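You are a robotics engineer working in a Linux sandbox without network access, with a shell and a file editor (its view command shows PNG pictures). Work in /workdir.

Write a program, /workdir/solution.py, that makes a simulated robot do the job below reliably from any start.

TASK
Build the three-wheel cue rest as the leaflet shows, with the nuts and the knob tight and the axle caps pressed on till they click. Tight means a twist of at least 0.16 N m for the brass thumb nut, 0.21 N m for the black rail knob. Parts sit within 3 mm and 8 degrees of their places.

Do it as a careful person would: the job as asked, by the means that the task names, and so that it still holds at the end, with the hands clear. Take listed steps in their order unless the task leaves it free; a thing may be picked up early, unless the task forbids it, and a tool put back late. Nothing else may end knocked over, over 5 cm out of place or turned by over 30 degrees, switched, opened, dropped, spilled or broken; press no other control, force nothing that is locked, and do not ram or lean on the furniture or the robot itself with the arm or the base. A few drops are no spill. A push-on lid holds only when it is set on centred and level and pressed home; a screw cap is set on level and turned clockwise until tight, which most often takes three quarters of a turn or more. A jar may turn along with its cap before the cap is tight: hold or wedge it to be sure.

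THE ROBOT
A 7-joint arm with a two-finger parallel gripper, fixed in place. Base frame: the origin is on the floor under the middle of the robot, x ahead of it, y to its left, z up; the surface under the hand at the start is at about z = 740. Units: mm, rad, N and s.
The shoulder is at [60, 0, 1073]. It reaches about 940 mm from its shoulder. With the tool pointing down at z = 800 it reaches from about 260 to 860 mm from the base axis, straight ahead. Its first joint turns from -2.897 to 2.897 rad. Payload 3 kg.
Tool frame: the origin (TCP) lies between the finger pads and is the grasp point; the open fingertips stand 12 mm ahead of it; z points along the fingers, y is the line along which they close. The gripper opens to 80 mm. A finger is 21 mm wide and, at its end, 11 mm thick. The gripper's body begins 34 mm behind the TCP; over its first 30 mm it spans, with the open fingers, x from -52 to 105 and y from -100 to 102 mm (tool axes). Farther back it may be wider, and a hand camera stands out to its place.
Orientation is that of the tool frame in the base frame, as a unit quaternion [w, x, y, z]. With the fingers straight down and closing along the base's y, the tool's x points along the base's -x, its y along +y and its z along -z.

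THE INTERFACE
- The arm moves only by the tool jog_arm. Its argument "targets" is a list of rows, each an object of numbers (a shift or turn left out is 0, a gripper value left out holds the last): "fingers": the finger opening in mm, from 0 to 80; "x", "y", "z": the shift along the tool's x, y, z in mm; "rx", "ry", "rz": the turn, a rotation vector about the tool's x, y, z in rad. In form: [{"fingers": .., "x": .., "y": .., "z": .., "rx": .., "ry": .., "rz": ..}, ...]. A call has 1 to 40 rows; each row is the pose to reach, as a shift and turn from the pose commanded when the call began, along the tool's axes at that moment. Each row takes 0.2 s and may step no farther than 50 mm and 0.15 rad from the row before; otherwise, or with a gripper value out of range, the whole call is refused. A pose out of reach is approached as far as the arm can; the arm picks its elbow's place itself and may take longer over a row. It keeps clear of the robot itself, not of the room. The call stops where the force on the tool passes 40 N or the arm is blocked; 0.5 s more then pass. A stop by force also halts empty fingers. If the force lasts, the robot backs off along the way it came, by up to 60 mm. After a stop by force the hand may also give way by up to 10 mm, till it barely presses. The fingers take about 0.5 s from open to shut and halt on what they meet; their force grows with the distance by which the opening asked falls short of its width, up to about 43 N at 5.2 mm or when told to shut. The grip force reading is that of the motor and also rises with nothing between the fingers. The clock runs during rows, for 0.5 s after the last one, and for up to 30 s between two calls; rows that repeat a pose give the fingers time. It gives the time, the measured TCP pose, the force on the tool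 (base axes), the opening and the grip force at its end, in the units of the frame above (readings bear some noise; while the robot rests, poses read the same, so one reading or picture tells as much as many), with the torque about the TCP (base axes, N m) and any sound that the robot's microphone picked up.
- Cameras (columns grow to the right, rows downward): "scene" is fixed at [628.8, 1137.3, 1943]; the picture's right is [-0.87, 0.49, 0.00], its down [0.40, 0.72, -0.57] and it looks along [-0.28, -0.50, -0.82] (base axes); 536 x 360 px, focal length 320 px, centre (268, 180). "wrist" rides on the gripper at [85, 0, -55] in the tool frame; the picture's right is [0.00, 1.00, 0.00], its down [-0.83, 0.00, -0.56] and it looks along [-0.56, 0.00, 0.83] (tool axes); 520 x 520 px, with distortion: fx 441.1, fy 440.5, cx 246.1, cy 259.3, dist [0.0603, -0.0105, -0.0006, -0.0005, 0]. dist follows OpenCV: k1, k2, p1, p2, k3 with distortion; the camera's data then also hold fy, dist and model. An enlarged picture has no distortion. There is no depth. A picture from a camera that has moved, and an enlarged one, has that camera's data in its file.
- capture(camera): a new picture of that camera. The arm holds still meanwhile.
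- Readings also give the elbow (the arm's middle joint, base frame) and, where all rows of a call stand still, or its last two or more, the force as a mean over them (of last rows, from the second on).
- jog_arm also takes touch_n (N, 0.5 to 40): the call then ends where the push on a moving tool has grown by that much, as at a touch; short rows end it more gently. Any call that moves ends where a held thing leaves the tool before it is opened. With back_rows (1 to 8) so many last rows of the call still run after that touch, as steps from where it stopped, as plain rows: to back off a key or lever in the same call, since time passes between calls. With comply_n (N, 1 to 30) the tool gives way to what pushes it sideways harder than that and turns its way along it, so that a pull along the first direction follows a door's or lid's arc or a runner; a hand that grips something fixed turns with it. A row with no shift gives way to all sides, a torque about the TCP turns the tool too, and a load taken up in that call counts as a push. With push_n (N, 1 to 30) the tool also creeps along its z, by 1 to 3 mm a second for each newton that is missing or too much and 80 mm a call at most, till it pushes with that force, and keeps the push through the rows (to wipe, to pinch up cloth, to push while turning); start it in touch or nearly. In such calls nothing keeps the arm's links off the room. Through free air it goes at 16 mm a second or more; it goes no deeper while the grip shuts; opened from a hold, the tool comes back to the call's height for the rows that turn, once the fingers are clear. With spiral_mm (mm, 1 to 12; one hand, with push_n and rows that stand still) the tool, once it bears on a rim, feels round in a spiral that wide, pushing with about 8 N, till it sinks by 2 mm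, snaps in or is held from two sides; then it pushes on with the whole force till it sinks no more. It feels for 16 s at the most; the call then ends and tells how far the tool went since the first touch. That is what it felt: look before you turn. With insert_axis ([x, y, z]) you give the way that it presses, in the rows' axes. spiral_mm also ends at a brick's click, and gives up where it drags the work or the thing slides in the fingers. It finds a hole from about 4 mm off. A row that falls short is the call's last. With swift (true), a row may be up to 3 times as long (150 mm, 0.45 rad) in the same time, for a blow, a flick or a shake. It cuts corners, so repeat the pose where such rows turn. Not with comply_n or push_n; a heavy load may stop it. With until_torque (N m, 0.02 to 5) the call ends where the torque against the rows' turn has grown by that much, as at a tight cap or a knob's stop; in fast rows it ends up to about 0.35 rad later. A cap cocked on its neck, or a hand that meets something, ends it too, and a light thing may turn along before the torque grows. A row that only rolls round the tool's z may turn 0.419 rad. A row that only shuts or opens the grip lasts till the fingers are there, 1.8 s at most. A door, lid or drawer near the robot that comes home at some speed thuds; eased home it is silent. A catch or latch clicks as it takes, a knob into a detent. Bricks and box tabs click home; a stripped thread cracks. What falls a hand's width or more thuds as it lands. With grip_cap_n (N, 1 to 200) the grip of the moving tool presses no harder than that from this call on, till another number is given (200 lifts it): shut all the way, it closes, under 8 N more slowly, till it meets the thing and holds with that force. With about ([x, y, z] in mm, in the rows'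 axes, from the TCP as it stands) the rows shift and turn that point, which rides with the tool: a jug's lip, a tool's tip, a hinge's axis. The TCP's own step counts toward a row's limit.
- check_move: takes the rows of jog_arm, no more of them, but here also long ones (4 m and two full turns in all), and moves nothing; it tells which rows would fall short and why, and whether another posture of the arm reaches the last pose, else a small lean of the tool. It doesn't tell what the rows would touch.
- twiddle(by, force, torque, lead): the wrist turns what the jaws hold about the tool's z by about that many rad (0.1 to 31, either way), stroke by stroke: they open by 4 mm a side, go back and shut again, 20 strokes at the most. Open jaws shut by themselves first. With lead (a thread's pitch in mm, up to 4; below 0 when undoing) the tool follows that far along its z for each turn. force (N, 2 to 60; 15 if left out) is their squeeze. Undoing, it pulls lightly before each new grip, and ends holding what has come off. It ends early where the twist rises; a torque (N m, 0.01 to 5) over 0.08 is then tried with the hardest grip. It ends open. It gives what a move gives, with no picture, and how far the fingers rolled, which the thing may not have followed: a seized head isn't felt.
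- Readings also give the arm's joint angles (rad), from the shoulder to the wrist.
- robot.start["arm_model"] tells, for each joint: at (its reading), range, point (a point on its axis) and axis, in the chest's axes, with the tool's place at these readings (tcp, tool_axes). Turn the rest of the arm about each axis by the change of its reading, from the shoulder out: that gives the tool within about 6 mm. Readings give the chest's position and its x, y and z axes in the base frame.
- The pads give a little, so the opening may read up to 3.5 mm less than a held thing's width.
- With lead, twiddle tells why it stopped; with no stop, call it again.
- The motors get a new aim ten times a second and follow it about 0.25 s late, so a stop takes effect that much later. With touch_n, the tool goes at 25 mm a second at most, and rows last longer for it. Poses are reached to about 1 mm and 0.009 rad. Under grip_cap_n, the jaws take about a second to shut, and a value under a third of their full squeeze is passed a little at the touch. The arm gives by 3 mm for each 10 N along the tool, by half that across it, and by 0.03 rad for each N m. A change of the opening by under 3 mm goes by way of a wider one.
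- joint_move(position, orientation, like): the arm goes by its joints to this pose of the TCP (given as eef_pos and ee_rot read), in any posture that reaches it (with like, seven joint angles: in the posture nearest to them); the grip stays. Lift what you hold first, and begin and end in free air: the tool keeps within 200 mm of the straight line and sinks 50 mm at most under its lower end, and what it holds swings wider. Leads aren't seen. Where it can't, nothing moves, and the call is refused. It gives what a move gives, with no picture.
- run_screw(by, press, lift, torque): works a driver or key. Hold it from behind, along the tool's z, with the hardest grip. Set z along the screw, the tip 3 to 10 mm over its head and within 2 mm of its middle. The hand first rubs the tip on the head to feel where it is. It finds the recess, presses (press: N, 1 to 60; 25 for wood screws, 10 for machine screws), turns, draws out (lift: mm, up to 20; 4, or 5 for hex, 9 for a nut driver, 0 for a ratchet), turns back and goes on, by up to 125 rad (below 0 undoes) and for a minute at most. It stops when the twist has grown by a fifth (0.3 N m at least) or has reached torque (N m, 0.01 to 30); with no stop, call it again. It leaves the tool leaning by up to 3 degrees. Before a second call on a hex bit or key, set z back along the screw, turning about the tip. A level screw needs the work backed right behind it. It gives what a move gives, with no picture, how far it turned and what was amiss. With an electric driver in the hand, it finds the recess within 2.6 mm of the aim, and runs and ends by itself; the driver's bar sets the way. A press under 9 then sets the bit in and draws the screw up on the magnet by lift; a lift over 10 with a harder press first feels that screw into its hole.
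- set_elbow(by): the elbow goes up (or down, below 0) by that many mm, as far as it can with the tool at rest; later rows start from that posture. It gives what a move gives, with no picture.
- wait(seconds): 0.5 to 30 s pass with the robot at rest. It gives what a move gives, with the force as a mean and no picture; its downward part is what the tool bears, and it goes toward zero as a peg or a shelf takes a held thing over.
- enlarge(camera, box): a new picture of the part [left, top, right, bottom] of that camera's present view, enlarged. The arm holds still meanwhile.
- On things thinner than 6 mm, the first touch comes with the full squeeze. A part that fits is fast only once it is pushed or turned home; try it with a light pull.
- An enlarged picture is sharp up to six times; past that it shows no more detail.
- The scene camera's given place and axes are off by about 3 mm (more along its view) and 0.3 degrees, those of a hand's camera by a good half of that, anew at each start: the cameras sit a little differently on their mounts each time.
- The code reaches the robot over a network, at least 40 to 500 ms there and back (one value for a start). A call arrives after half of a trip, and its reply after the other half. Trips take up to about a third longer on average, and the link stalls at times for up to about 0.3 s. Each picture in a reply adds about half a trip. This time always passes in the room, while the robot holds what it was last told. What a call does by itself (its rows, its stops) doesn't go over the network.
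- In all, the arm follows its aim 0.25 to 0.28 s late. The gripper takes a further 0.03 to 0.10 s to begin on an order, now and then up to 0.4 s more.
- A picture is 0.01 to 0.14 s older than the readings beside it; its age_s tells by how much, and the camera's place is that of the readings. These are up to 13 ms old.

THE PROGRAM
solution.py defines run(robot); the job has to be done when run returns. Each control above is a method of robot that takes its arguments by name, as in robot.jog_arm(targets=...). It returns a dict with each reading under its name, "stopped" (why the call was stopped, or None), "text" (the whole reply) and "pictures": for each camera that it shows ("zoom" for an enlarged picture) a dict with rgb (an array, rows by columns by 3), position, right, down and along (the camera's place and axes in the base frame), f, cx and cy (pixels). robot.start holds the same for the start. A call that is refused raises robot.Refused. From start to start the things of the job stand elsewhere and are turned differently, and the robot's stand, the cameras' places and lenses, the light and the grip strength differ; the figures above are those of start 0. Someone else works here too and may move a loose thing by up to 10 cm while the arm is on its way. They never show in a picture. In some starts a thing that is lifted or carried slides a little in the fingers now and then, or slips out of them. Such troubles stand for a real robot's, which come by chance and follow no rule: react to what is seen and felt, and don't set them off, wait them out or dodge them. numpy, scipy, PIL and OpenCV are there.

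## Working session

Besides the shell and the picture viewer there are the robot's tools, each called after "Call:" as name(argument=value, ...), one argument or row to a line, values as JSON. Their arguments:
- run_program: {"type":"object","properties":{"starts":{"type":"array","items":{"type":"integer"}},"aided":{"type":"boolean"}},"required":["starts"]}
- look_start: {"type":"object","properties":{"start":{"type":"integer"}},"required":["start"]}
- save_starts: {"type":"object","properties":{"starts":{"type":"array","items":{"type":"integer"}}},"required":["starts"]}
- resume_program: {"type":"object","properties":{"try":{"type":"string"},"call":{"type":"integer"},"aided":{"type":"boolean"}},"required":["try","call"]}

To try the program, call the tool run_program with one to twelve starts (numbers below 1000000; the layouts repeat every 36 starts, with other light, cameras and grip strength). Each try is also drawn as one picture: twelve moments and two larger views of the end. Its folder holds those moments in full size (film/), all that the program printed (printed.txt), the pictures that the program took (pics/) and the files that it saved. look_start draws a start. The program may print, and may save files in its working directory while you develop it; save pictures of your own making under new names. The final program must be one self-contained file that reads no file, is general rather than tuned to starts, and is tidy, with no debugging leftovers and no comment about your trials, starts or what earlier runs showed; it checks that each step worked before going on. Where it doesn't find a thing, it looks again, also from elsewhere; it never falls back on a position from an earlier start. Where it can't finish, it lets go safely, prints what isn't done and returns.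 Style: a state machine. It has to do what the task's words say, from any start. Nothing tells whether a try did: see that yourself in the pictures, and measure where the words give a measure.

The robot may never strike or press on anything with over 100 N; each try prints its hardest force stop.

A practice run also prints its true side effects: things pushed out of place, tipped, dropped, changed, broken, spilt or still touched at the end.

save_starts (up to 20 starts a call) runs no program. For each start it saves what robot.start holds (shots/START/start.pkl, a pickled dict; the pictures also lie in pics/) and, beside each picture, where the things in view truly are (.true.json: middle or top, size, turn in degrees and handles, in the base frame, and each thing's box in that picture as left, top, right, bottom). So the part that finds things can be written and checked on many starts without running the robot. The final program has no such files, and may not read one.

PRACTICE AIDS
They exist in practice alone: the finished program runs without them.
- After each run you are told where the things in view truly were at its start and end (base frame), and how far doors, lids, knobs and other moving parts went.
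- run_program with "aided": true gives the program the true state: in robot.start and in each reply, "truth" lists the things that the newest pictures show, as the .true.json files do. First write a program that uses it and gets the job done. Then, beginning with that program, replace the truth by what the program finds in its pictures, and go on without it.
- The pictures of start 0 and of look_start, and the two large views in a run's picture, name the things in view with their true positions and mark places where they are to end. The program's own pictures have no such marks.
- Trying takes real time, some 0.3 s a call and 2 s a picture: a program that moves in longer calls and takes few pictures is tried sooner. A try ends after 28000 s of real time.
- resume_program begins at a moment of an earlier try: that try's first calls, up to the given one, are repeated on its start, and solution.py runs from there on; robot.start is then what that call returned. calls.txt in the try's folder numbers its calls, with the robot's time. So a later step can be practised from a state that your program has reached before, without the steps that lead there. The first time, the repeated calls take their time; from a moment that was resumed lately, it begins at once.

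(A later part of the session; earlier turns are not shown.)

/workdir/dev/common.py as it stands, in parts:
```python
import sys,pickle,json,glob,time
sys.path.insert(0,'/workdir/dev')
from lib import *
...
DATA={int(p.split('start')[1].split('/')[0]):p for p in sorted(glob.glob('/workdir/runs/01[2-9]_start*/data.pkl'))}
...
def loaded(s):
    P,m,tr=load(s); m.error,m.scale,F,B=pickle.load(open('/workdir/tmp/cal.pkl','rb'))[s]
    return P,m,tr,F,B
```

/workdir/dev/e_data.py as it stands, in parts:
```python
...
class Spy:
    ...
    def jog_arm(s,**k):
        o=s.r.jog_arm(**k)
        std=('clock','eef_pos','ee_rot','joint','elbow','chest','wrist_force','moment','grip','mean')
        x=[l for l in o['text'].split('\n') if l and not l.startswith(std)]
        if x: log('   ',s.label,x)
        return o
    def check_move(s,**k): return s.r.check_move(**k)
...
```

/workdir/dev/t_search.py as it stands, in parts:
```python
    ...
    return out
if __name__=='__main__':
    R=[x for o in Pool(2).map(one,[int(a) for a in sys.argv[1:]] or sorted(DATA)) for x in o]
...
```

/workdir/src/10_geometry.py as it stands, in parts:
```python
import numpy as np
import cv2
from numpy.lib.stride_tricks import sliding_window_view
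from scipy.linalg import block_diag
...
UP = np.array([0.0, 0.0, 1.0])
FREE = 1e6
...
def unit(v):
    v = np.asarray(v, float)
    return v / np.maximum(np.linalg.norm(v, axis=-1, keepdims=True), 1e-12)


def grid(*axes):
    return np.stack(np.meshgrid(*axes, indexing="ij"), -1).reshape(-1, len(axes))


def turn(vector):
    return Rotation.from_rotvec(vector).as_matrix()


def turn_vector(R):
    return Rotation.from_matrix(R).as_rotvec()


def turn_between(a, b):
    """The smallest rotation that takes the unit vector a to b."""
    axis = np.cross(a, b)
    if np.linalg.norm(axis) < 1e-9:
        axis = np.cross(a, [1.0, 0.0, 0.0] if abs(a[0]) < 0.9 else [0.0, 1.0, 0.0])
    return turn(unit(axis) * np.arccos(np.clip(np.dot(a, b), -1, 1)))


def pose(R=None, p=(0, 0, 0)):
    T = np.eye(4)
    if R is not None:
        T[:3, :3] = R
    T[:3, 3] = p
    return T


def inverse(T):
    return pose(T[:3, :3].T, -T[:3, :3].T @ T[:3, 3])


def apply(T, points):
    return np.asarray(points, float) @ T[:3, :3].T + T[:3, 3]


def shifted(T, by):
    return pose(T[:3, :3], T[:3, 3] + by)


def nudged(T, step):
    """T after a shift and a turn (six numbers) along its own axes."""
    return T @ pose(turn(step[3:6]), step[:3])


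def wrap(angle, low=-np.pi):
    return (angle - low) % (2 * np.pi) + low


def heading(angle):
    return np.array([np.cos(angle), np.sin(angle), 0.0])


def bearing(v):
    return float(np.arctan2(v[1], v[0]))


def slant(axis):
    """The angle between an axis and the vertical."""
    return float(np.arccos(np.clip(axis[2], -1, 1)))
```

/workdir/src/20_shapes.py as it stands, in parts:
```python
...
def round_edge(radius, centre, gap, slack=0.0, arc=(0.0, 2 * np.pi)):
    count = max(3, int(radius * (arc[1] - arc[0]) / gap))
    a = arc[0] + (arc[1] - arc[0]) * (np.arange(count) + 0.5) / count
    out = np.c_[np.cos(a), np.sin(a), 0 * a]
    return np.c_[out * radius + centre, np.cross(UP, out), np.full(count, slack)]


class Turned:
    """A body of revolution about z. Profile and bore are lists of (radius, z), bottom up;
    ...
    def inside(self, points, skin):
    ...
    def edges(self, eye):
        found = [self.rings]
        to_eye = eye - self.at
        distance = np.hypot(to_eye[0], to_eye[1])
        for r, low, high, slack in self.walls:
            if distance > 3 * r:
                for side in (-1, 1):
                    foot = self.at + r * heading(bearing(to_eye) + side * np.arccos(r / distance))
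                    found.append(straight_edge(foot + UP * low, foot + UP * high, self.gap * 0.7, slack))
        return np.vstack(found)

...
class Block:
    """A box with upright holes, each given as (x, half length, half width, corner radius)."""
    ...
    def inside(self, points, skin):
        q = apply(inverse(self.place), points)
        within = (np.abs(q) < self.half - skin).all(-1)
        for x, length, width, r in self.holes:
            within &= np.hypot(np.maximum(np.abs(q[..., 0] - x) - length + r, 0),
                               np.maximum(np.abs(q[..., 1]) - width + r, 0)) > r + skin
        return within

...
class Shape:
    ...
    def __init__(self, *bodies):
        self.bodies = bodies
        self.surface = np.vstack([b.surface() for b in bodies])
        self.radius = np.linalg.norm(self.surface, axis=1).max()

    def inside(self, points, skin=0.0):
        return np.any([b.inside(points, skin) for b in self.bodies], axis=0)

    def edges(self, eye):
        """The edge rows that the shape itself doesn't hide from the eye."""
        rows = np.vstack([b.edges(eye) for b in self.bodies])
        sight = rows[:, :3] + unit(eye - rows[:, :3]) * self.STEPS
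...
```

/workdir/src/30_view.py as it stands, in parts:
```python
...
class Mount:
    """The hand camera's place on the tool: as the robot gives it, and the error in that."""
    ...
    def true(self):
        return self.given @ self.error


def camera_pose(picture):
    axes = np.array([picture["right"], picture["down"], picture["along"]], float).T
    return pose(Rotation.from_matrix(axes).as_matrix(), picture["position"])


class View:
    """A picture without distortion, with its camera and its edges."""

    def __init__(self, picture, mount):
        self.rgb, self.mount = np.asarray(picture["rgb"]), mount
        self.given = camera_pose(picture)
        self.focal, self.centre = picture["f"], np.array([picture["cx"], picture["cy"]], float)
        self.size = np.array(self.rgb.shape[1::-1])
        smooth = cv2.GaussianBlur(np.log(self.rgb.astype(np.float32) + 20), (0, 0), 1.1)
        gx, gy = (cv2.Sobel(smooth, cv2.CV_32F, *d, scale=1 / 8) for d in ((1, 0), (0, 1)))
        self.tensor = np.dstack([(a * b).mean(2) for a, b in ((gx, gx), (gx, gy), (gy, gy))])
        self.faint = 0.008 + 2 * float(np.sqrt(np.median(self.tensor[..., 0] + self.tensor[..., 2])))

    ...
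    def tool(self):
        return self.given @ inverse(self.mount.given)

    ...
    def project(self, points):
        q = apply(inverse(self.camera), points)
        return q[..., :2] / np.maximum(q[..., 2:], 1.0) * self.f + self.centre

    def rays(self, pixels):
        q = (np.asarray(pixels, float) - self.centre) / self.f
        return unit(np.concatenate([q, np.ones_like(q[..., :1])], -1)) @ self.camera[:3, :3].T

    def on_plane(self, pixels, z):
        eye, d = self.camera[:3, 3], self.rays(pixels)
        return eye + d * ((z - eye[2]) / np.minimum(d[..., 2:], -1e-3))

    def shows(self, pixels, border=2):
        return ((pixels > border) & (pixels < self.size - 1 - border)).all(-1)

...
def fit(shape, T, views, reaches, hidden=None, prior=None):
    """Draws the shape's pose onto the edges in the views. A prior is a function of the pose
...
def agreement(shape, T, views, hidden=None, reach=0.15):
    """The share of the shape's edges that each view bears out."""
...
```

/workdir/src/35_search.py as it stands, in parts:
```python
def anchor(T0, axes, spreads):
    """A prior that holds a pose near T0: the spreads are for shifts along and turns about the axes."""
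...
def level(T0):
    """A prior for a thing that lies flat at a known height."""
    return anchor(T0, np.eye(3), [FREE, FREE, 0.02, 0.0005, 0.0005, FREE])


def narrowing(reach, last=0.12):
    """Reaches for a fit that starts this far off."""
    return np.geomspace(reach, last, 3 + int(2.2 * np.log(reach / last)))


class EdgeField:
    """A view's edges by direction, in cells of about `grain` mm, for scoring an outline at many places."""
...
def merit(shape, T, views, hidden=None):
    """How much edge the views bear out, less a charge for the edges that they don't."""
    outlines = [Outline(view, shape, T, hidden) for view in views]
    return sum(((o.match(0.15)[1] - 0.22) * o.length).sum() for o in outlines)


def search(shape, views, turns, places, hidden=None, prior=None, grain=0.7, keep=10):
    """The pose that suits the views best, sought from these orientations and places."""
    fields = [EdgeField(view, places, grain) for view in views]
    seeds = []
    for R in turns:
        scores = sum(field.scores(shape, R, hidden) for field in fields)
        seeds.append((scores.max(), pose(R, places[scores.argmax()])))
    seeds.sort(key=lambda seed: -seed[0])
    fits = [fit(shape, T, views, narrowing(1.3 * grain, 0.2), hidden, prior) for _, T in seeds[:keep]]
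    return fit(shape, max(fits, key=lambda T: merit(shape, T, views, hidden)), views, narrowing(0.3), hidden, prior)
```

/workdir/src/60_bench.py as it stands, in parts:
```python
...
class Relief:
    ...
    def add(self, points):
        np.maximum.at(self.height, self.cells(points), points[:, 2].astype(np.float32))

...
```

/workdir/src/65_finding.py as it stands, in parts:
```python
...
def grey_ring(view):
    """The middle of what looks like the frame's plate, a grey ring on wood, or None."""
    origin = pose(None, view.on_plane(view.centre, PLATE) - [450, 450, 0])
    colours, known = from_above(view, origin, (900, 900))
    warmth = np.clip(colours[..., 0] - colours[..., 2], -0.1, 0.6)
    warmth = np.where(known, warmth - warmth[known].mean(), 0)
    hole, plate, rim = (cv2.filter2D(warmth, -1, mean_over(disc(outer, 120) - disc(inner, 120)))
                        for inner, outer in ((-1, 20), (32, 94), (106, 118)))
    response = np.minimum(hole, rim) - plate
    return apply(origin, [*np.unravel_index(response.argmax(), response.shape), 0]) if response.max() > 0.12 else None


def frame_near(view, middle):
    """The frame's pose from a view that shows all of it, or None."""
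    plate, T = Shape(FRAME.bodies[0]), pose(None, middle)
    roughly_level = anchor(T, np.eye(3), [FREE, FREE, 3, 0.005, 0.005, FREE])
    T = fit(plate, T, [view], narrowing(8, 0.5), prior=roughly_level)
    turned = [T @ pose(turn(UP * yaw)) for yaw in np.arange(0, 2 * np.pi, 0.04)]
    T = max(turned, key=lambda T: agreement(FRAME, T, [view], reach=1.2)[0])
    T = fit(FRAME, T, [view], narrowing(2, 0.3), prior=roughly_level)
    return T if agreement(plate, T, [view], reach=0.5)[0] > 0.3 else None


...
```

View /workdir/tmp/a.jpg

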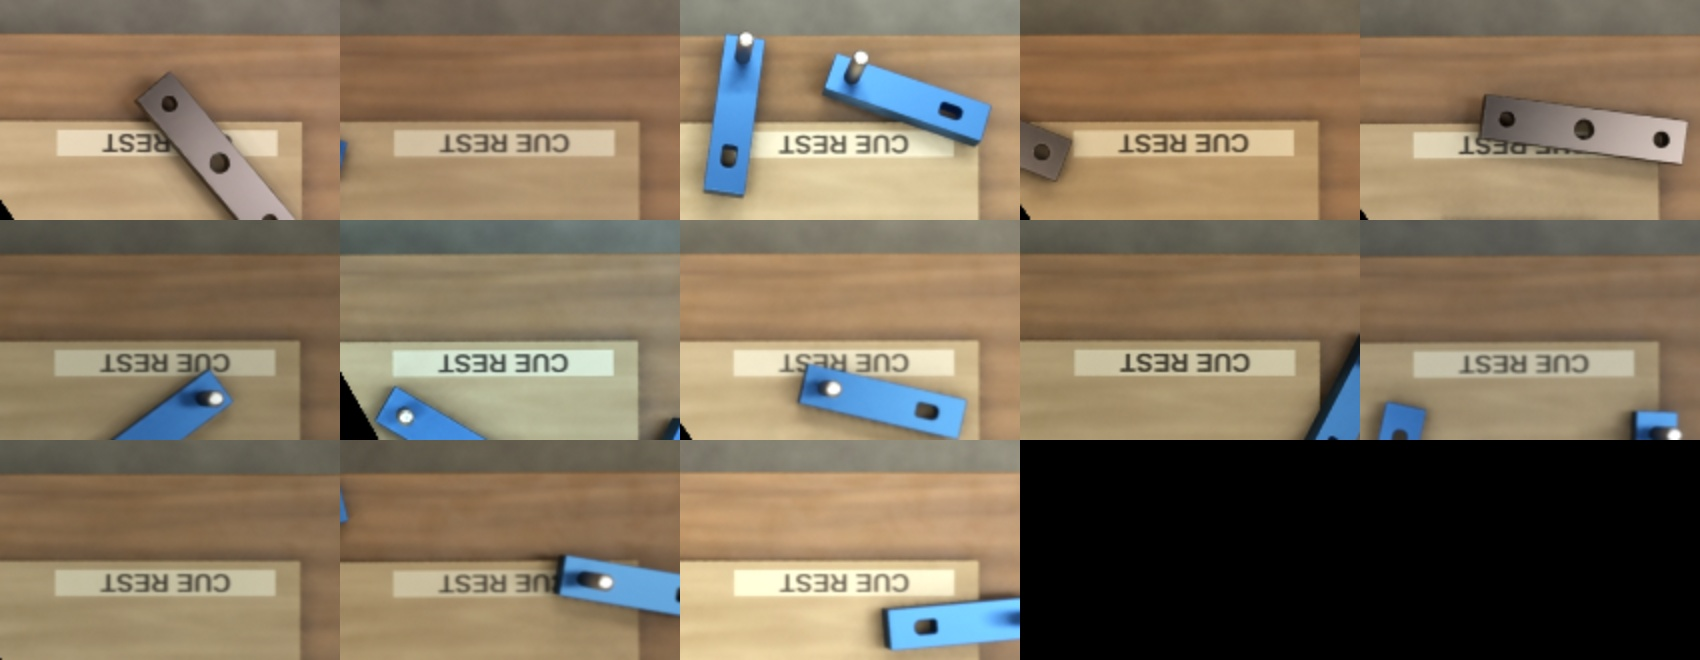

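```bash
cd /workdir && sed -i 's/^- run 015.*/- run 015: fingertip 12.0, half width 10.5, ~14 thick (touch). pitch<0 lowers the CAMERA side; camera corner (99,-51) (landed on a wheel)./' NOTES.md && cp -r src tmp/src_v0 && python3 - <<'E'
import re
p='/workdir/src/10_geometry.py'; s=open(p).read()
s=s.replace('''import numpy as np
import cv2
''','''import heapq
from collections import Counter, namedtuple
from functools import cached_property

import cv2
import numpy as np
''')
s=s.replace('''def wrap(angle''','''def difference(A, B):
    """The shift and turn that take A to B, along the axes of A."""
    D = inverse(A) @ B
    return np.r_[D[:3, 3], turn_vector(D[:3, :3])]


def distance(A, B):
    return float(np.linalg.norm(A[:3, 3] - B[:3, 3]))


def wrap(angle''')
s=s.replace('''def slant(axis):
    """The angle between an axis and the vertical."""
    return float(np.arccos(np.clip(axis[2], -1, 1)))
''','''def slant(axis):
    """The angle between an axis and the vertical."""
    return float(np.arccos(np.clip(axis[2], -1, 1)))


def ramp(value, low, high):
    return np.clip((value - low) / (high - low), 0, 1)
''')
open(p,'w').write(s)
p='/workdir/src/20_shapes.py'; s=open(p).read()
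s=s.replace('''        distance = np.hypot(to_eye[0], to_eye[1])''','''        away = np.hypot(to_eye[0], to_eye[1])''').replace('if distance > 3 * r','if away > 3 * r').replace('r / distance','r / away')
s=s.replace('''        self.bodies = bodies
        self.surface = np.vstack([b.surface() for b in bodies])
        self.radius = np.linalg.norm(self.surface, axis=1).max()
''','''        self.bodies = bodies

    @cached_property
    def surface(self):
        return np.vstack([b.surface() for b in self.bodies])

    @cached_property
    def radius(self):
        return np.linalg.norm(self.surface, axis=1).max()
''')
open(p,'w').write(s)
E
cat > src/25_models.py <<'E'
# ---------------------------------------------------------------- the kit

TABLE, BOARD, POSTS, PLATE = 740.0, 749.0, 757.0, 761.0     # heights of the tops
SPOKES = (np.pi, np.pi / 3, -np.pi / 3)
STUD_RADIUS, STUD_LENGTH = 80.0, 23.0
RAIL = np.array([111.0, 0.0, 14.1])                         # the foot of the rail stud
SLOT_X, AXLE_X, AXLE_LENGTH = 21.8, -29.1, 25.0             # along a slide arm


def peg(radius, height, tip, bevel, at):
    return Turned([(radius, 0), (radius, height - bevel), (tip, height)], [(tip, height, 0.05)],
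                  [(radius, 1, height - bevel, 0.1)], at=at, gap=1.0)


def holed(radius, z, bevel):
    """The two circles of a hole's bevelled mouth in a face at z."""
    return [(radius + bevel, z, 0.0), (radius, z - np.sign(z) * bevel, 0.0)]


def both_faces(rings):
    return rings + [(r, -z, slack) for r, z, slack in rings]


def bevelled_bore(radius, half, bevel):
    return [(radius + bevel, -half), (radius, bevel - half), (radius, half - bevel), (radius + bevel, half)]


def hand_nut(radius, flute, collar, shoulder, half, bore):
    """A fluted head on a round collar, with a threaded bore."""
    mean = radius - flute
    rings = [(mean - 0.5, half, flute), (mean, half - 0.7, flute), (mean, shoulder, flute), (collar, 0.1 - half, 0.15)]
    return Shape(Turned([(collar, -half), (collar, shoulder), (mean, shoulder), (mean, half - 0.7), (mean - 0.5, half)],
                        rings + both_faces(holed(bore, half, 0.5)),
                        [(radius - flute / 3, shoulder, half - 0.7, flute * 0.7), (collar, -half, shoulder, 0.05)],
                        bevelled_bore(bore, half, 0.5)))


def cue_rest_frame():
    """Its origin is the middle of the plate's top; x points to the rail block."""
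    plate = Turned([(99.8, -12), (99.8, -1), (99, 0)], [(98.9, 0, 0.3), (99.6, -1, 0.3), (26.6, 0, 0.2)],
                   bore=[(26.2, -12), (26.2, -1), (26.6, 0)], gap=4)
    block = Block((32.1, 109.5, 26), (RAIL[0], 0, RAIL[2] - 13), slack=0.25, feet=False)
    studs = [peg(2.95, STUD_LENGTH, 1.96, 1, STUD_RADIUS * heading(a)) for a in SPOKES]
    pins = [peg(3.05, 7.5, 1.6, 1.3, RAIL + [0, y, 0]) for y in (-38, 38)]
    ribs = [Block((36, 3.8, 4), turn(UP * a) @ [76, y, 2], slack=0.35, gap=3, feet=False, yaw=a)
            for a in SPOKES for y in (-12.6, 12.6)]
    return Shape(plate, block, peg(3.95, STUD_LENGTH, 2.9, 1, RAIL), *studs, *pins, *ribs)


FRAME = cue_rest_frame()

# The board's origin is the middle of its top; it has the frame's axes.
BOARD_SIZE = np.array([280, 700])
FRAME_ON_BOARD = pose(None, (-21.6, 0, PLATE - BOARD))
SLAB = Shape(Block((*BOARD_SIZE, 9), (0, 0, -4.5), gap=6, slack=0.3, feet=False))
POST_PLACES = np.array([(x, 160, 0) for x in (-87, -27, 33)])
FITTINGS = Shape(*[peg(7, POSTS - BOARD, 6.9, 0.1, at) for at in POST_PLACES],
                 *[peg(7, 11, 6.9, 0.1, (-98, y, 0)) for y in (-76.5, 76.5)],
                 *[Block((33, 16, 16), (88.5, y, 8)) for y in (-63, 63)], Block((14, 50, 16), (112, 0, 8)))
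TABLE_FRONT = -183
LABEL = np.array([(-136, 227), (-123, 337)])

# The leaflet's origin is the middle of its foot; it leans back along x.
LEAFLET_WIDTH, LEAFLET_DEPTH, LEAFLET_HEIGHT = 420, 134, 265


# A hold is a line of contact (middle, direction, half length) on each of two faces. These lie
# `width` apart along `normal`, or all round if that is None. The fingertips pass the middle by `depth`.
Hold = namedtuple("Hold", "middle along half normal width depth cost")
X, Y = np.eye(3)[:2]


def round_hold(z, half, width, depth):
    return [Hold((0, 0, z), UP, half, None, width, depth, 0.0)]


def flat_holds(width, places):
    return [Hold((x, 0, 0), UP, 5, Y, width, 3.0, cost) for x, cost in places]


class Kind:
    """A kind of part. `rise`: how far above its seat it meets its peg. `drop`: how far above its seat
    it may be let go. `lean`: how far it may lean in the hand. `turns`: how it may be turned on its
    seat. `thread`: the pitch, the run from the first turn to the seat, and the torques to try for."""

    def __init__(self, name, shape, holds, rise, drop=0.0, lean=0.3, turns=24, two_sided=False, thread=None):
        self.name, self.shape, self.holds = name, shape, holds
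        self.rise, self.drop, self.lean, self.turns = rise, drop, lean, turns
        self.two_sided, self.thread, self.long = two_sided, thread, turns <= 2

    def plain(self, T, up=UP):
        """The same pose, with a two-sided part's axis on the side of `up` and a round part's spin left out."""
        if self.two_sided and T[:3, 2] @ up < 0:
            T = T @ pose(turn(X * np.pi))
        return T if self.long else pose(turn_between(UP, T[:3, 2]), T[:3, 3])

    def bottom(self, T):
        return float(apply(T, self.shape.surface)[:, 2].min())


Thread = namedtuple("Thread", "pitch run torques")

ARM = Kind("slide arm",
           Shape(Block((79.8, 19.7, 10), holes=[(SLOT_X, 5.8, 3.7, 2.6)]),
                 peg(3.97, AXLE_LENGTH, 2.8, 1.2, (AXLE_X, 0, 5))),
           flat_holds(20, ((-12, 0), (-22, 0.5), (4, 0.2), (22, 0.8)))
           + [Hold((AXLE_X, 0, 21), UP, 8, None, 8, 5.0, 2.5)],
           rise=23, drop=1.0, turns=1)
BAR = Kind("clamp bar",
           Shape(Block((99.7, 21.8, 10), holes=[(x, r, r, r) for x, r in ((-38, 3.85), (0, 4.85), (38, 3.85))])),
           flat_holds(22, ((0, 0), (-16, 0.4), (16, 0.4), (-32, 1.2), (32, 1.2)))
           + [Hold((0, 0, 0), Y, 11, UP, 10, -3.0, 1.0)],
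           rise=23, drop=1.5, turns=2, two_sided=True)
WASHER = Kind("washer",
              Shape(Turned([(9.95, -1), (9.95, 1)], both_faces([(9.85, 0.95, 0.1)] + holed(3.4, 1, 0.3)),
                           bore=bevelled_bore(3.4, 1, 0.3))),
              round_hold(0, 1, 20, 2.8), rise=13, drop=5.0, two_sided=True)
SPACER = Kind("spacer",
              Shape(Turned([(7.5, -4), (7.5, 4)], both_faces([(7.35, 3.95, 0.1)] + holed(4.4, 4, 0.5)),
                           [(7.5, -3.7, 3.7, 0.0)], bevelled_bore(4.4, 4, 0.5), gap=1.0)),
              round_hold(0, 4, 15, 2.4), rise=25, drop=3.0, two_sided=True)
WHEEL = Kind("wheel",
             Shape(Turned([(11.5, -5), (13, -3.5), (13, 3.5), (11.5, 5)],
                          both_faces([(13, 3.5, 0.0), (11.5, 5, 0.0), (8.5, 5, 0.05)] + holed(4.4, 5, 0.6)),
                          [(13, -3.5, 3.5, 0.0)], bevelled_bore(4.4, 5, 0.6))),
             round_hold(0, 3.5, 26, 3.3), rise=17, drop=3.0, two_sided=True)
CAP = Kind("axle cap",
           Shape(Turned([(7.5, -5.5), (7.5, 4), (6.8, 4.8), (2, 5.5)],
                        [(7.4, -5.45, 0.1), (6.8, 4.8, 0.1), (4.2, -5.5, 0.2)], [(7.5, -5.3, 4, 0.0)],
                        [(4.2, -5.5), (4.2, 2), (-1, 2.1)], gap=0.8)),
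           round_hold(-0.7, 4.7, 15, 2.0), rise=7, lean=0.1)
NUT = Kind("thumb nut", hand_nut(13.0, 0.3, 8.05, -1.2, 7.5, 3.4), round_hold(3.1, 4.2, 26, 6.5),
           rise=11, lean=0.15, thread=Thread(1.0, 5.5, (0.24, 0.20)))
KNOB = Kind("rail knob", hand_nut(17.0, 0.8, 8.9, -2.3, 9.5, 4.4), round_hold(3.6, 5.8, 34, 6.5),
            rise=13, lean=0.15, thread=Thread(1.25, 8.0, (0.30, 0.26)))


class Step:
    """One part of the leaflet and its seat: on the frame, or on the part of an earlier step."""

    def __init__(self, kind, seat, base=None):
        self.kind, self.seat, self.base = kind, seat, base
        self.fitted = None      # the part's pose on the frame, once it is there


def leaflet_steps():
    spokes = [pose(turn(UP * a), STUD_RADIUS * heading(a)) for a in SPOKES]
    arms = [Step(ARM, spoke @ pose(None, (-SLOT_X, 0, 5))) for spoke in spokes]
    on_studs = [Step(kind, shifted(spoke, UP * z)) for kind, z in ((WASHER, 11), (NUT, 19.5)) for spoke in spokes]
    on_axles = [Step(kind, pose(None, (AXLE_X, 0, z)), arm)
                for kind, z in ((SPACER, 9), (WHEEL, 18), (CAP, 29.2)) for arm in arms]
    on_rail = [Step(kind, pose(turn(UP * np.pi / 2), RAIL + UP * z)) for kind, z in ((BAR, 5), (KNOB, 19.5))]
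    return arms + on_studs + on_axles + on_rail


E
python3 - <<'E'
p='/workdir/src/30_view.py'; s=open(p).read()
s=s.replace('''    def __init__(self, picture, mount):
        self.rgb, self.mount = np.asarray(picture["rgb"]), mount
''','''    def __init__(self, picture, mount, opening):
        self.rgb, self.mount, self.opening = np.asarray(picture["rgb"]), mount, opening
''')
s=s.replace('''    def shows(self''','''    def homography(self, origin):
        """Takes (column, line) of the level grid of 1 mm that starts at origin to pixels."""
        K = np.array([[self.f, 0, self.centre[0]], [0, self.f, self.centre[1]], [0, 0, 1]])
        return K @ (inverse(self.camera) @ origin)[:3, [1, 0, 3]]

    def from_grid(self, image, origin):
        return cv2.warpPerspective(image, self.homography(origin), tuple(self.size))

    def to_grid(self, image, origin, size):
        return cv2.warpPerspective(image, self.homography(origin), (int(size[1]), int(size[0])),
                                   flags=cv2.INTER_LINEAR | cv2.WARP_INVERSE_MAP)

    def shows(self''')
open(p,'w').write(s)
p='/workdir/src/35_search.py'; s=open(p).read()
i=s.index('def search(')
s=s[:i]+'''def search(shape, views, turns, places, hidden, prior=None, grain=0.7, floor=-FREE):
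    """The pose that suits the views best, sought from these orientations and places, above the floor."""
    fields = [EdgeField(view, places, grain) for view in views]
    seeds = []
    for R in turns:
        scores = sum(field.scores(shape, R, hidden) for field in fields)
        scores[places[:, 2] + (shape.surface @ R[2]).min() < floor] = -FREE
        seeds.append((scores.max(), pose(R, places[scores.argmax()])))
    seeds.sort(key=lambda seed: -seed[0])
    fits = [fit(shape, T, views, narrowing(1.3 * grain, 0.2), hidden, prior) for _, T in seeds[:10]]
    return fit(shape, max(fits, key=lambda T: merit(shape, T, views, hidden)), views, narrowing(0.3), hidden, prior)


def orientations(kind, yaw):
    """Every way that a part may lie; a long one points along yaw, one way or the other."""
    if kind.long:
        rolls = (0, 0.35, -0.35, 0.7, -0.7, 1.57) + (() if kind.two_sided else (-1.57, 1.95, -1.95, 3.14))
        return [Rotation.from_euler("ZYX", [yaw + end + off, pitch, roll]).as_matrix()
                for end in ((0,) if kind.two_sided else (0, np.pi))
                for off in (0, 0.12, -0.12) for pitch in (0, 0.2, -0.2) for roll in rolls]
    return [turn(heading(a) * tilt) for tilt in np.linspace(0, np.pi, 13)[:7 if kind.two_sided else 13]
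            for a in np.linspace(0, 2 * np.pi, max(1, round(22 * np.sin(tilt))), endpoint=False)]


def rested(kind, T, views, hidden):
    """The pose lying flat on its support, if the views allow that, else the pose as it is."""
    flat = pose(turn_between(T[:3, 2], UP * np.sign(T[2, 2])) @ T[:3, :3], T[:3, 3])
    gaps = np.array([TABLE, BOARD, POSTS, PLATE]) - kind.bottom(flat)
    gap = gaps[np.abs(gaps).argmin()]
    if abs(T[2, 2]) < np.cos(0.25) or abs(gap) > 2.5:
        return T
    flat = shifted(flat, UP * gap)
    flat = fit(kind.shape, flat, views, narrowing(0.8), hidden, level(flat))
    return flat if merit(kind.shape, flat, views, hidden) > 0.9 * merit(kind.shape, T, views, hidden) else T


def locate(kind, views, near, hidden):
    """The pose of a loose part that was spotted at `near`."""
    span = np.arange(-9, 10.0)
    places = grid(span + near[0, 3], span + near[1, 3], np.arange(TABLE + 1, PLATE + 16))
    T = search(kind.shape, views, orientations(kind, bearing(near[:3, 0])), places, hidden,
               grain=1.0 if kind.long else 0.7, floor=TABLE - 2.5)
    return kind.plain(rested(kind, T, views, hidden))


'''
open(p,'w').write(s)
E
cat > src/50_arm.py <<'E'
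# ---------------------------------------------------------------- the arm

SHOULDER = np.array([60.0, 0.0, 1073.0])
FINGERS_DOWN = np.diag([-1.0, 1.0, -1.0])
EASY_YAW = 0.78                 # the middle of the wrist's range, from the arm's own bearing
ROW_KEYS = ("x", "y", "z", "rx", "ry", "rz")


def tool_axes(yaw, pitch=0.0):
    """Fingers down, the camera looking along yaw; a pitch above 0 steepens its view."""
    return turn(UP * yaw) @ FINGERS_DOWN @ turn(Y * pitch)


def posture(T):
    """The tool's yaw from the arm's bearing, and its lean as a rotation vector."""
    lean = turn_between(-UP, T[:3, 2])
    yaw = bearing(-(lean.T @ T[:3, 0])) - bearing(T[:3, 3] - SHOULDER)
    return wrap(yaw, EASY_YAW - np.pi), turn_vector(lean)


def wrist_turn(T):
    return abs(posture(T)[0] - EASY_YAW)


def within_reach(T):
    """Whether the wrist, which sits behind the tool and beside its axis, can take its place."""
    wrist = T[:3, 3] - 207 * T[:3, 2] - SHOULDER
    along = wrist @ T[:3, 2]
    across = np.linalg.norm(wrist - along * T[:3, 2])
    return np.hypot(along, across - 88) < 704 and np.hypot(*wrist[:2]) > 230 and wrist_turn(T) < 3.0


def between(A, B, step):
    """Poses from A to B, turning the way round that the wrist allows."""
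    (yaw_a, lean_a), (yaw_b, lean_b) = posture(A), posture(B)
    yaw_a += bearing(A[:3, 3] - SHOULDER)
    yaw_b += bearing(B[:3, 3] - SHOULDER)
    count = int(max(distance(A, B) / step, (abs(yaw_b - yaw_a) + np.linalg.norm(lean_b - lean_a)) / 0.14)) + 1
    return [pose(turn(lean_a + (lean_b - lean_a) * s) @ tool_axes(yaw_a + (yaw_b - yaw_a) * s),
                 A[:3, 3] + (B[:3, 3] - A[:3, 3]) * s) for s in np.arange(1, count + 1) / count]


def through(start, goals, step):
    poses = [start]
    for goal in goals:
        if np.abs(poses[-1] - goal).max() > 1e-6:
            poses += between(poses[-1], goal, step)
    return poses[1:] or [start]


def row(origin, T):
    return dict(zip(ROW_KEYS, map(float, difference(origin, T))))


class Arm:
    """Moves the tool to poses in the base frame and keeps the latest readings."""

    def __init__(self, robot):
        self.robot, self.offset = robot, np.zeros(3)
        self.note(robot.start)
        self.aim = self.pose

    def note(self, reply):
        w, x, y, z = reply["ee_rot"]
        self.pose = pose(Rotation.from_quat([x, y, z, w]).as_matrix(), reply["eef_pos"] + self.offset)
        self.force = np.array(reply["wrist_force"], float)
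        self.opening, self.text = reply["grip_width"], reply["text"]
        self.stop = reply["stopped"] or ("out of reach" if "out of reach" in self.text else "")

    def send(self, rows, **options):
        """One call with rows of its own; false if it stopped early."""
        self.note(self.robot.jog_arm(targets=rows, **options))
        self.aim = self.pose
        return not self.stop

    def follow(self, poses, **options):
        """Goes through the poses; false if the arm stopped before the last."""
        while poses:
            rows = [row(self.aim, T) for T in poses[:40]]
            far = [np.linalg.norm([r["rx"], r["ry"], r["rz"]]) > 2.8 for r in rows]
            count = far.index(True) if any(far) else len(rows)
            goal, poses = poses[count - 1], poses[count:]
            if not self.send(rows[:count], **options):
                return False
            self.aim = goal
        if distance(self.aim, self.pose) > 5:
            self.wait(1.0)
        miss = difference(self.aim, self.pose)
        self.aim = nudged(self.aim, miss * (1.0 if np.linalg.norm(miss[:3]) > 2 else 0.3))
        return True

    def move(self, *goals, step=45.0, rest=1, **options):
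        poses = through(self.aim, goals, step)
        return self.follow(poses + poses[-1:] * rest, **options)

    def settle(self, goal, within):
        """Takes up what the tool still lacks of a goal that it has all but reached."""
        for _ in range(3):
            miss = difference(self.pose, goal)
            if np.linalg.norm(miss[:3]) < within and np.linalg.norm(miss[3:]) < 0.015:
                break
            if not self.move(nudged(self.aim, miss), rest=2, touch_n=6):
                return False
        return True

    def can_move(self, *goals):
        poses = through(self.aim, goals, 150.0)
        poses = poses[::-1][::len(poses) // 20 + 1][::-1]
        return "would fall short" not in self.robot.check_move(targets=[row(self.aim, T) for T in poses])

    def roll(self, angle, step=0.41, lead=0.0, **options):
        """Turns about the tool's own axis, advancing by `lead` a turn; false if it stopped early."""
        count = int(abs(angle) / step) + 1
        angles = np.linspace(0, angle, count + 1)[1:]
        return self.send([{"rz": float(a), "z": float(a * lead / (2 * np.pi))} for a in angles], **options)

    def wait(self, seconds=0.5):
        self.note(self.robot.wait(seconds=seconds))

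    def fingers(self, opening):
        self.note(self.robot.jog_arm(targets=[{"fingers": float(np.clip(opening, 0, 80))}]))


E
cat > src/55_eyes.py <<'E'
# ---------------------------------------------------------------- the hand camera

FINGER_TIP, FINGER_HALF, FINGER_THICK = 12.0, 10.5, 14.5


def behind_fingers(view, points):
    """Which of the points the fingers hide in the view."""
    eye = view.mount.true[:3, 3]
    way = apply(inverse(view.tool), points) - eye
    way[np.abs(way) < 1e-9] = 1e-9
    result = np.zeros(len(way), bool)
    for side in (-1, 1):
        a = (np.array([-FINGER_HALF - 0.5, side * (view.opening / 2 + 0.7), -60]) - eye) / way
        b = (np.array([FINGER_HALF + 0.5, side * (view.opening / 2 + 26), FINGER_TIP + 0.5]) - eye) / way
        result |= np.minimum(a, b).max(1) < np.minimum(np.maximum(a, b).min(1), 1)
    return result


def behind(things):
    """A test for the points that the fingers or these things, each a shape and its pose, hide in a view."""
    def hidden(view, points):
        result = behind_fingers(view, points)
        for shape, T in things:
            q = apply(inverse(T), points)
            way = unit(apply(inverse(T), view.camera[:3, 3]) - q)
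            nearest = -(q * way).sum(1)
            near = ~result & (np.linalg.norm(q + way * nearest[:, None], axis=1) < shape.radius)
            steps = np.maximum(nearest[near] + np.arange(-shape.radius, shape.radius, 1.5)[:, None], 0.6)
            result[near] = shape.inside(q[near] + way[near] * steps[..., None], 0.1).any(0)
        return result
    return hidden


class Eyes:
    """Aims the hand camera and takes its pictures."""

    def __init__(self, robot, arm):
        self.robot, self.arm = robot, arm
        picture = robot.start["pictures"]["wrist"]
        self.mount = Mount(inverse(arm.pose) @ camera_pose(picture))
        self.f, self.centre = picture["f"], np.array([picture["cx"], picture["cy"]])
        self.size = np.array(np.shape(picture["rgb"])[1::-1])
        self.pairs = []

    def station(self, target, away, yaw, pitch=0.0):
        """The tool pose that shows the target in the picture's middle, a little above the fingers."""
        R, camera = tool_axes(yaw, pitch), self.mount.true
        return pose(R, target - R @ (camera[:3, 3] + turn(Y * 0.07) @ camera[:3, 2] * away))

    def whole(self):
        return self.enlarge([0, 0, *self.size])

    def quarters(self):
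        return [self.enlarge([*(corner * self.size), *((corner + 0.56) * self.size)])
                for corner in grid((0, 0.44), (0, 0.44))]

    def close_up(self, target, radius):
        q = apply(inverse(self.arm.pose @ self.mount.true), target)
        half = np.clip(radius * self.f * np.linalg.norm(q) / q[2] ** 2, 35, self.size.min() / 2)
        middle = np.clip(self.centre + self.f * q[:2] / q[2], half, self.size - half)
        return self.enlarge([*(middle - half), *(middle + half)])

    def enlarge(self, box):
        reply = self.robot.enlarge(camera="wrist", box=[int(round(v)) for v in box])
        view = View(reply["pictures"]["zoom"], self.mount, self.arm.opening)
        self.pairs.append((shifted(self.arm.pose, -self.arm.offset), view.given))
        return view

    def refine_mount(self):
        """Averages the camera's given place over the pictures so far. What the tool's readings
        are off from the camera's in the room is added to them from now on."""
        A = np.vstack([np.c_[tool[:3, :3], np.eye(3)] for tool, _ in self.pairs] + [np.eye(3, 6, 3)])
        b = np.concatenate([camera[:3, 3] - tool[:3, 3] for tool, camera in self.pairs] + [np.zeros(3)])
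        place, self.arm.offset = np.split(np.linalg.lstsq(A, b, rcond=None)[0], 2)
        turns = Rotation.from_matrix([tool[:3, :3].T @ camera[:3, :3] for tool, camera in self.pairs])
        self.mount.given = pose(turns.mean().as_matrix(), place)


E
cat > src/60_finding.py <<'E'
# ---------------------------------------------------------------- finding things by their colour

TABLE_TINT = np.array([-0.17, -0.27, -0.31])    # log colours, from those of the board
LABEL_TINT = np.array([0.18, 0.26, 0.36])
SPOT_HEIGHT = 752.0


def log_colours(view):
    return cv2.GaussianBlur(np.log(view.rgb.astype(np.float32) + 8), (0, 0), 0.8)


def in_the_open(view, covers=()):
    """The pixels that look down past the fingers and past these convex sets of points."""
    pixels = grid(np.arange(0, view.size[1], 4), np.arange(0, view.size[0], 4))[:, ::-1] + 1.5
    clear = ~behind_fingers(view, view.on_plane(pixels, TABLE)) & (view.rays(pixels)[:, 2] < -0.4)
    clear = cv2.resize(clear.reshape(-(-view.size[1] // 4), -1).astype(np.uint8), tuple(view.size))
    for points in covers:
        points = points[apply(inverse(view.camera), points)[:, 2] > 20]
        if len(points):
            cv2.fillConvexPoly(clear, cv2.convexHull(view.project(points).astype(np.int32)), 0)
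    return cv2.erode(clear, np.ones((7, 7), np.uint8)).astype(np.float32)


def offsets(size):
    return np.mgrid[-size:size + 1, -size:size + 1]


def ring(inner, outer, size):
    radius = np.hypot(*offsets(size))
    return (radius >= inner) & (radius <= outer)


def oblong(length, width, yaw, size):
    along, across = np.tensordot(turn(UP * -yaw)[:2, :2], offsets(size), 1)
    return (np.abs(along) <= length / 2) & (np.abs(across) <= width / 2)


def mean_over(image, mask):
    return cv2.filter2D(image, -1, mask.astype(np.float32) / mask.sum(), borderType=cv2.BORDER_CONSTANT)


def peak(image):
    return np.unravel_index(image.argmax(), image.shape)


def grey_ring(view):
    """The middle of what looks like the frame's plate, a grey ring on wood, or None."""
    origin = pose(None, view.on_plane(view.centre, PLATE) - [450, 450, 0])
    colours, known = (view.to_grid(image, origin, (900, 900)) for image in (log_colours(view), in_the_open(view)))
    warmth = np.clip(colours[..., 0] - colours[..., 2], -0.1, 0.6)
    warmth = (warmth - warmth[known > 0.99].mean()) * (known > 0.99)
    hole, plate, rim = (mean_over(warmth, ring(*radii, 120)) for radii in ((0, 20), (32, 94), (106, 118)))
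    response = np.minimum(hole, rim) - plate
    return apply(origin, [*peak(response), 0]) if response.max() > 0.12 else None


def frame_near(view, middle):
    """The frame's pose from a view that shows all of it, or None."""
    plate, T = Shape(FRAME.bodies[0]), pose(None, middle)
    roughly_level = anchor(T, np.eye(3), [FREE, FREE, 3, 0.005, 0.005, FREE])
    T = fit(plate, T, [view], narrowing(8, 0.5), prior=roughly_level)
    turned = [T @ pose(turn(UP * yaw)) for yaw in np.arange(0, 2 * np.pi, 0.04)]
    T = max(turned, key=lambda T: agreement(FRAME, T, [view], reach=1.2)[0])
    T = fit(FRAME, T, [view], narrowing(2, 0.3), prior=roughly_level)
    if agreement(plate, T, [view], reach=0.5)[0] > 0.3:
        return pose(turn(UP * bearing(T[:3, 0])), [*T[:2, 3], PLATE])
    return None


def on_board_grid(low, high):
    """The cells of the bench's grid between two corners, given on the board."""
    low, high = (np.round(corner - Relief.CORNER[:2]).astype(int) for corner in (low, high))
    return np.s_[low[0]:high[0], low[1]:high[1]]


def tints(view, board, covers):
    """How blue, orange, brass, grey, pale and dark each pixel is, and which pixels show the table."""
    origin = board @ pose(None, Relief.CORNER)
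    ground = np.zeros((*Relief.SIZE, 3), np.float32)
    ground[on_board_grid([TABLE_FRONT + 2, -600], [330, 600]) + (0,)] = 1
    ground[on_board_grid(-BOARD_SIZE / 2, BOARD_SIZE / 2) + (1,)] = 1
    ground[on_board_grid(*LABEL) + (2,)] = 1
    known = view.from_grid(ground[..., 0], shifted(origin, UP * (TABLE - BOARD))) * in_the_open(view, covers)
    _, on_board, on_label = np.moveaxis(view.from_grid(ground, origin), 2, 0)
    colours = log_colours(view) - on_label[..., None] * LABEL_TINT
    if known.mean() < 0.03:
        return np.zeros((*known.shape, 6), np.float32), known * 0
    colours -= np.median((colours - (1 - on_board[..., None]) * TABLE_TINT)[known > 0.5], axis=0)
    red, yellow, light = colours[..., 0] - colours[..., 1], colours[..., 1] - colours[..., 2], colours.mean(2)
    blue, orange = ramp(-red - yellow, 0.7, 0.95), ramp(red, 0.2, 0.33)
    brass = ramp(yellow - 2.3 * red, 0.045, 0.11) * ramp(yellow, -0.1, -0.04)
    grey = ramp(-red - yellow, 0.07, 0.2) * ramp(-yellow, 0.04, 0.11) * (1 - blue)
    dark = ramp(-light, 0.4, 0.7)
    return np.dstack([blue, orange, brass, grey, grey * (1 - dark), grey * dark]).astype(np.float32), known


# What each kind looks like from above: its tint, its length and width, and the least response.
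Look = namedtuple("Look", "tint length width least")
BLUE, ORANGE, BRASS, GREY, PALE, DARK = range(6)
LOOKS = {ARM: Look(BLUE, 80, 20, 0.35), WHEEL: Look(ORANGE, 26, 26, 0.17), BAR: Look(GREY, 100, 22, 0.45),
         KNOB: Look(GREY, 34, 34, 0.5), NUT: Look(BRASS, 26, 26, 0.22), WASHER: Look(PALE, 20, 20, 0.62),
         SPACER: Look(PALE, 15, 15, 0.27), CAP: Look(DARK, 15, 15, 0.27)}


class Chart:
    """The tints of a stretch of the table, seen from above on a grid of 1 mm."""

    def __init__(self, views, board, covers, low, high):
        self.origin = board @ pose(None, [*low, SPOT_HEIGHT - BOARD])
        size = np.subtract(high, low).astype(int)
        total, weight = np.zeros((*size, 6), np.float32), np.zeros(size, np.float32)
        for view in views:
            layers, known = tints(view, board, covers)
            total += view.to_grid(layers * known[..., None], self.origin, size)
            weight += view.to_grid(known, self.origin, size)
        self.known = weight > 0.5
        self.layers = total * (self.known / np.maximum(weight, 0.5))[..., None]

    def patch(self, kind, yaw, more):
        look = LOOKS[kind]
        size = look.length // 2 + 14
        if kind.long:
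            return oblong(look.length + 2 * more, look.width + 2 * more, yaw, size)
        return ring(0, look.width / 2 + more, size)

    def response(self, layer, kind, yaw):
        inner, surround = self.patch(kind, yaw, -1), self.patch(kind, yaw, 10) & ~self.patch(kind, yaw, 5)
        kernel = (inner / inner.sum() - surround / surround.sum()).astype(np.float32)
        return cv2.filter2D(layer, -1, kernel, borderType=cv2.BORDER_CONSTANT)

    def spots(self):
        """What seems to lie here, as (kind, pose, response); each spot is claimed once."""
        found, unclaimed = [], np.ones(self.known.shape, np.float32)
        for kind, look in LOOKS.items():
            yaws = np.arange(0, np.pi, np.pi / 18) if kind.long else [0.0]
            while (self.layers[..., look.tint] * unclaimed).sum() > 0.1 * look.length * look.width:
                layer = self.layers[..., look.tint] * unclaimed
                response, yaw = max(((self.response(layer, kind, yaw), yaw) for yaw in yaws), key=lambda r: r[0].max())
                if response.max() < look.least:
                    break
                found.append((kind, self.origin @ pose(turn(UP * yaw), [*peak(response), 0]), float(response.max())))
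                mark = np.zeros_like(unclaimed)
                mark[peak(response)] = 1
                unclaimed[mean_over(mark, self.patch(kind, yaw, 4)) > 1e-5] = 0
        return found

    def is_bare(self, place):
        """Whether the chart shows the table all round this place, with nothing on it."""
        i, j = np.round(apply(inverse(self.origin), place)[:2]).astype(int)
        near = np.s_[max(i - 10, 0):max(i + 11, 0), max(j - 10, 0):max(j + 11, 0)]
        return self.known[near].sum() > 0.9 * 21 ** 2 and self.layers[near][..., :4].sum() < 20

    def leaflet(self):
        """The pose of the leaflet, from the grey strip along its foot, or None."""
        layer = np.where(self.known, self.layers[..., GREY] - 0.5, 0).astype(np.float32)
        best = []
        for yaw in np.arange(-0.2, 0.2, 0.01):
            along, across = np.tensordot(turn(UP * -yaw)[:2, :2], offsets(240)[:, 170:-170], 1)
            inner = (np.abs(along - 7) < 7) & (np.abs(across) < LEAFLET_WIDTH / 2)
            surround = (np.abs(along) < 14) & (np.abs(across) < LEAFLET_WIDTH / 2 + 25) & ~inner
            response = cv2.filter2D(layer, -1, (inner - surround * 1.0).astype(np.float32) / inner.sum(),
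                                    borderType=cv2.BORDER_CONSTANT)
            best.append((response.max(), yaw, peak(response)))
        response, yaw, cell = max(best)
        return self.origin @ pose(turn(UP * yaw), [*cell, TABLE - SPOT_HEIGHT]) if response > 0.5 else None


E
git init -q 2>/dev/null; rm src/65_finding.py; mv src/60_bench.py src/65_bench.py
cat > src/65_bench.py <<'E'
# ---------------------------------------------------------------- the bench and the room on it

def finger_points(inner, opening):
    """The space that the fingers sweep as they go from the opening to the inner width."""
    levels = []
    for z, more in ((FINGER_TIP, 0), (8, 0), (3, 0), (-3, 0), (-9, 1), (-18, 7), (-27, 12), (-34, 12)):
        outer = opening / 2 + FINGER_THICK + more
        ys = np.linspace(inner / 2, outer, 2 + int((outer - inner / 2) / 3))
        levels.append(grid(np.linspace(-FINGER_HALF, FINGER_HALF, 8), np.r_[-ys, ys], [z]))
    return np.vstack(levels)


def hand_points():
    """The palm, the box on its back, the camera on its stalk and the flange."""
    across = np.linspace(-103, 103, 27)
    camera = [(x, y, z) for x, z in ((50, -78), (64, -70), (76, -61), (88, -56), (99, -50), (105, -61), (112, -73))
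              for y in np.linspace(-14, 14, 5)]
    return np.vstack([grid(np.linspace(-20, 20, 6), across, [-34]), grid((-26, 26), across[::2], (-60, -110)),
                      grid(np.linspace(-54, -28, 5), np.linspace(-17, 17, 5), (-46, -87)), camera,
                      *[round_edge(50, UP * z, 20)[:, :3] for z in (-110, -170, -230, -290)]])


HAND = hand_points()
WRIST = np.vstack([round_edge(r, (88, 0, z), 25)[:, :3] for r, z in ((65, -145), (85, -207))])


def body_at(T):
    """The points of the hand and of the wrist, which sits on the robot's side of it."""
    sideways = unit(np.cross(T[:3, 2], (SHOULDER - T[:3, 3]) * [1, 1, 0]))
    wrist = pose(np.c_[np.cross(sideways, T[:3, 2]), sideways, T[:3, 2]], T[:3, 3])
    return np.vstack([apply(T, HAND), apply(wrist, WRIST)])


class Relief:
    """The heights of what stands on the table, on a grid of 1 mm along the board's axes."""
    CORNER, SIZE = np.array([-330.0, -700.0, 0.0]), np.array([900, 1400])

    def __init__(self, board, height):
        self.board, self.height, self.grown = board, height, {}
        self.to_grid = inverse(board @ pose(None, self.CORNER))

    def cells(self, points):
        ij = np.clip(apply(self.to_grid, points)[..., :2].round().astype(int), 0, self.SIZE - 1)
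        return ij[..., 0], ij[..., 1]

    def plus(self, *things):
        height, points = self.height.copy(), np.vstack(things)
        np.maximum.at(height, self.cells(points), points[:, 2].astype(np.float32))
        return Relief(self.board, height)

    def widened(self, margin):
        if margin not in self.grown:
            self.grown[margin] = cv2.dilate(self.height, ring(0, margin + 0.5, margin).astype(np.uint8))
        return self.grown[margin]

    def room(self, points, margin):
        """How far the lowest of the points is above what lies within the margin."""
        return float((points[:, 2] - self.widened(margin)[self.cells(points)]).min())


class Part:
    """A loose part: where it lies and what it has looked like. It has views once it is measured."""

    def __init__(self, kind, T, weight=1.0):
        self.pose, self.votes = T, Counter({kind: weight})
        self.views, self.failures = [], 0

    @property
    def kind(self):
        return self.votes.most_common(1)[0][0]

    def points(self):
        """Its surface or, before it is measured, a lid over all the room that it may take."""
        if self.views:
            return apply(self.pose, self.kind.shape.surface)
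        look = LOOKS[self.kind]
        length, width = look.length / 2 + 3, look.width / 2 + 3
        lid = grid(np.arange(-length, length, 1.5), np.arange(-width, width, 1.5), [0])
        if not self.kind.long:
            lid = lid[np.linalg.norm(lid, axis=1) < width]
        return apply(self.pose, lid) + UP * (36 if self.kind is ARM else look.width - 2)


class Bench:
    """What is known of the board, the frame, the leaflet and the parts."""
    TRAVEL = 808.0      # nothing but the leaflet stands higher
    LOW, HIGH = np.array([-200, -580]), np.array([310, 580])

    def __init__(self, frame, steps):
        self.frame, self.steps, self.loose = frame, steps, []
        self.lay_out(frame @ inverse(FRAME_ON_BOARD), None)

    def lay_out(self, board, leaflet):
        """Sets up what stays in place; without a leaflet, all the room that it may take is kept free."""
        self.board, half = board, LEAFLET_WIDTH / 2 + (8 if leaflet is not None else 110)
        if leaflet is None:
            leaflet = board @ pose(None, (165, 0, TABLE - BOARD))
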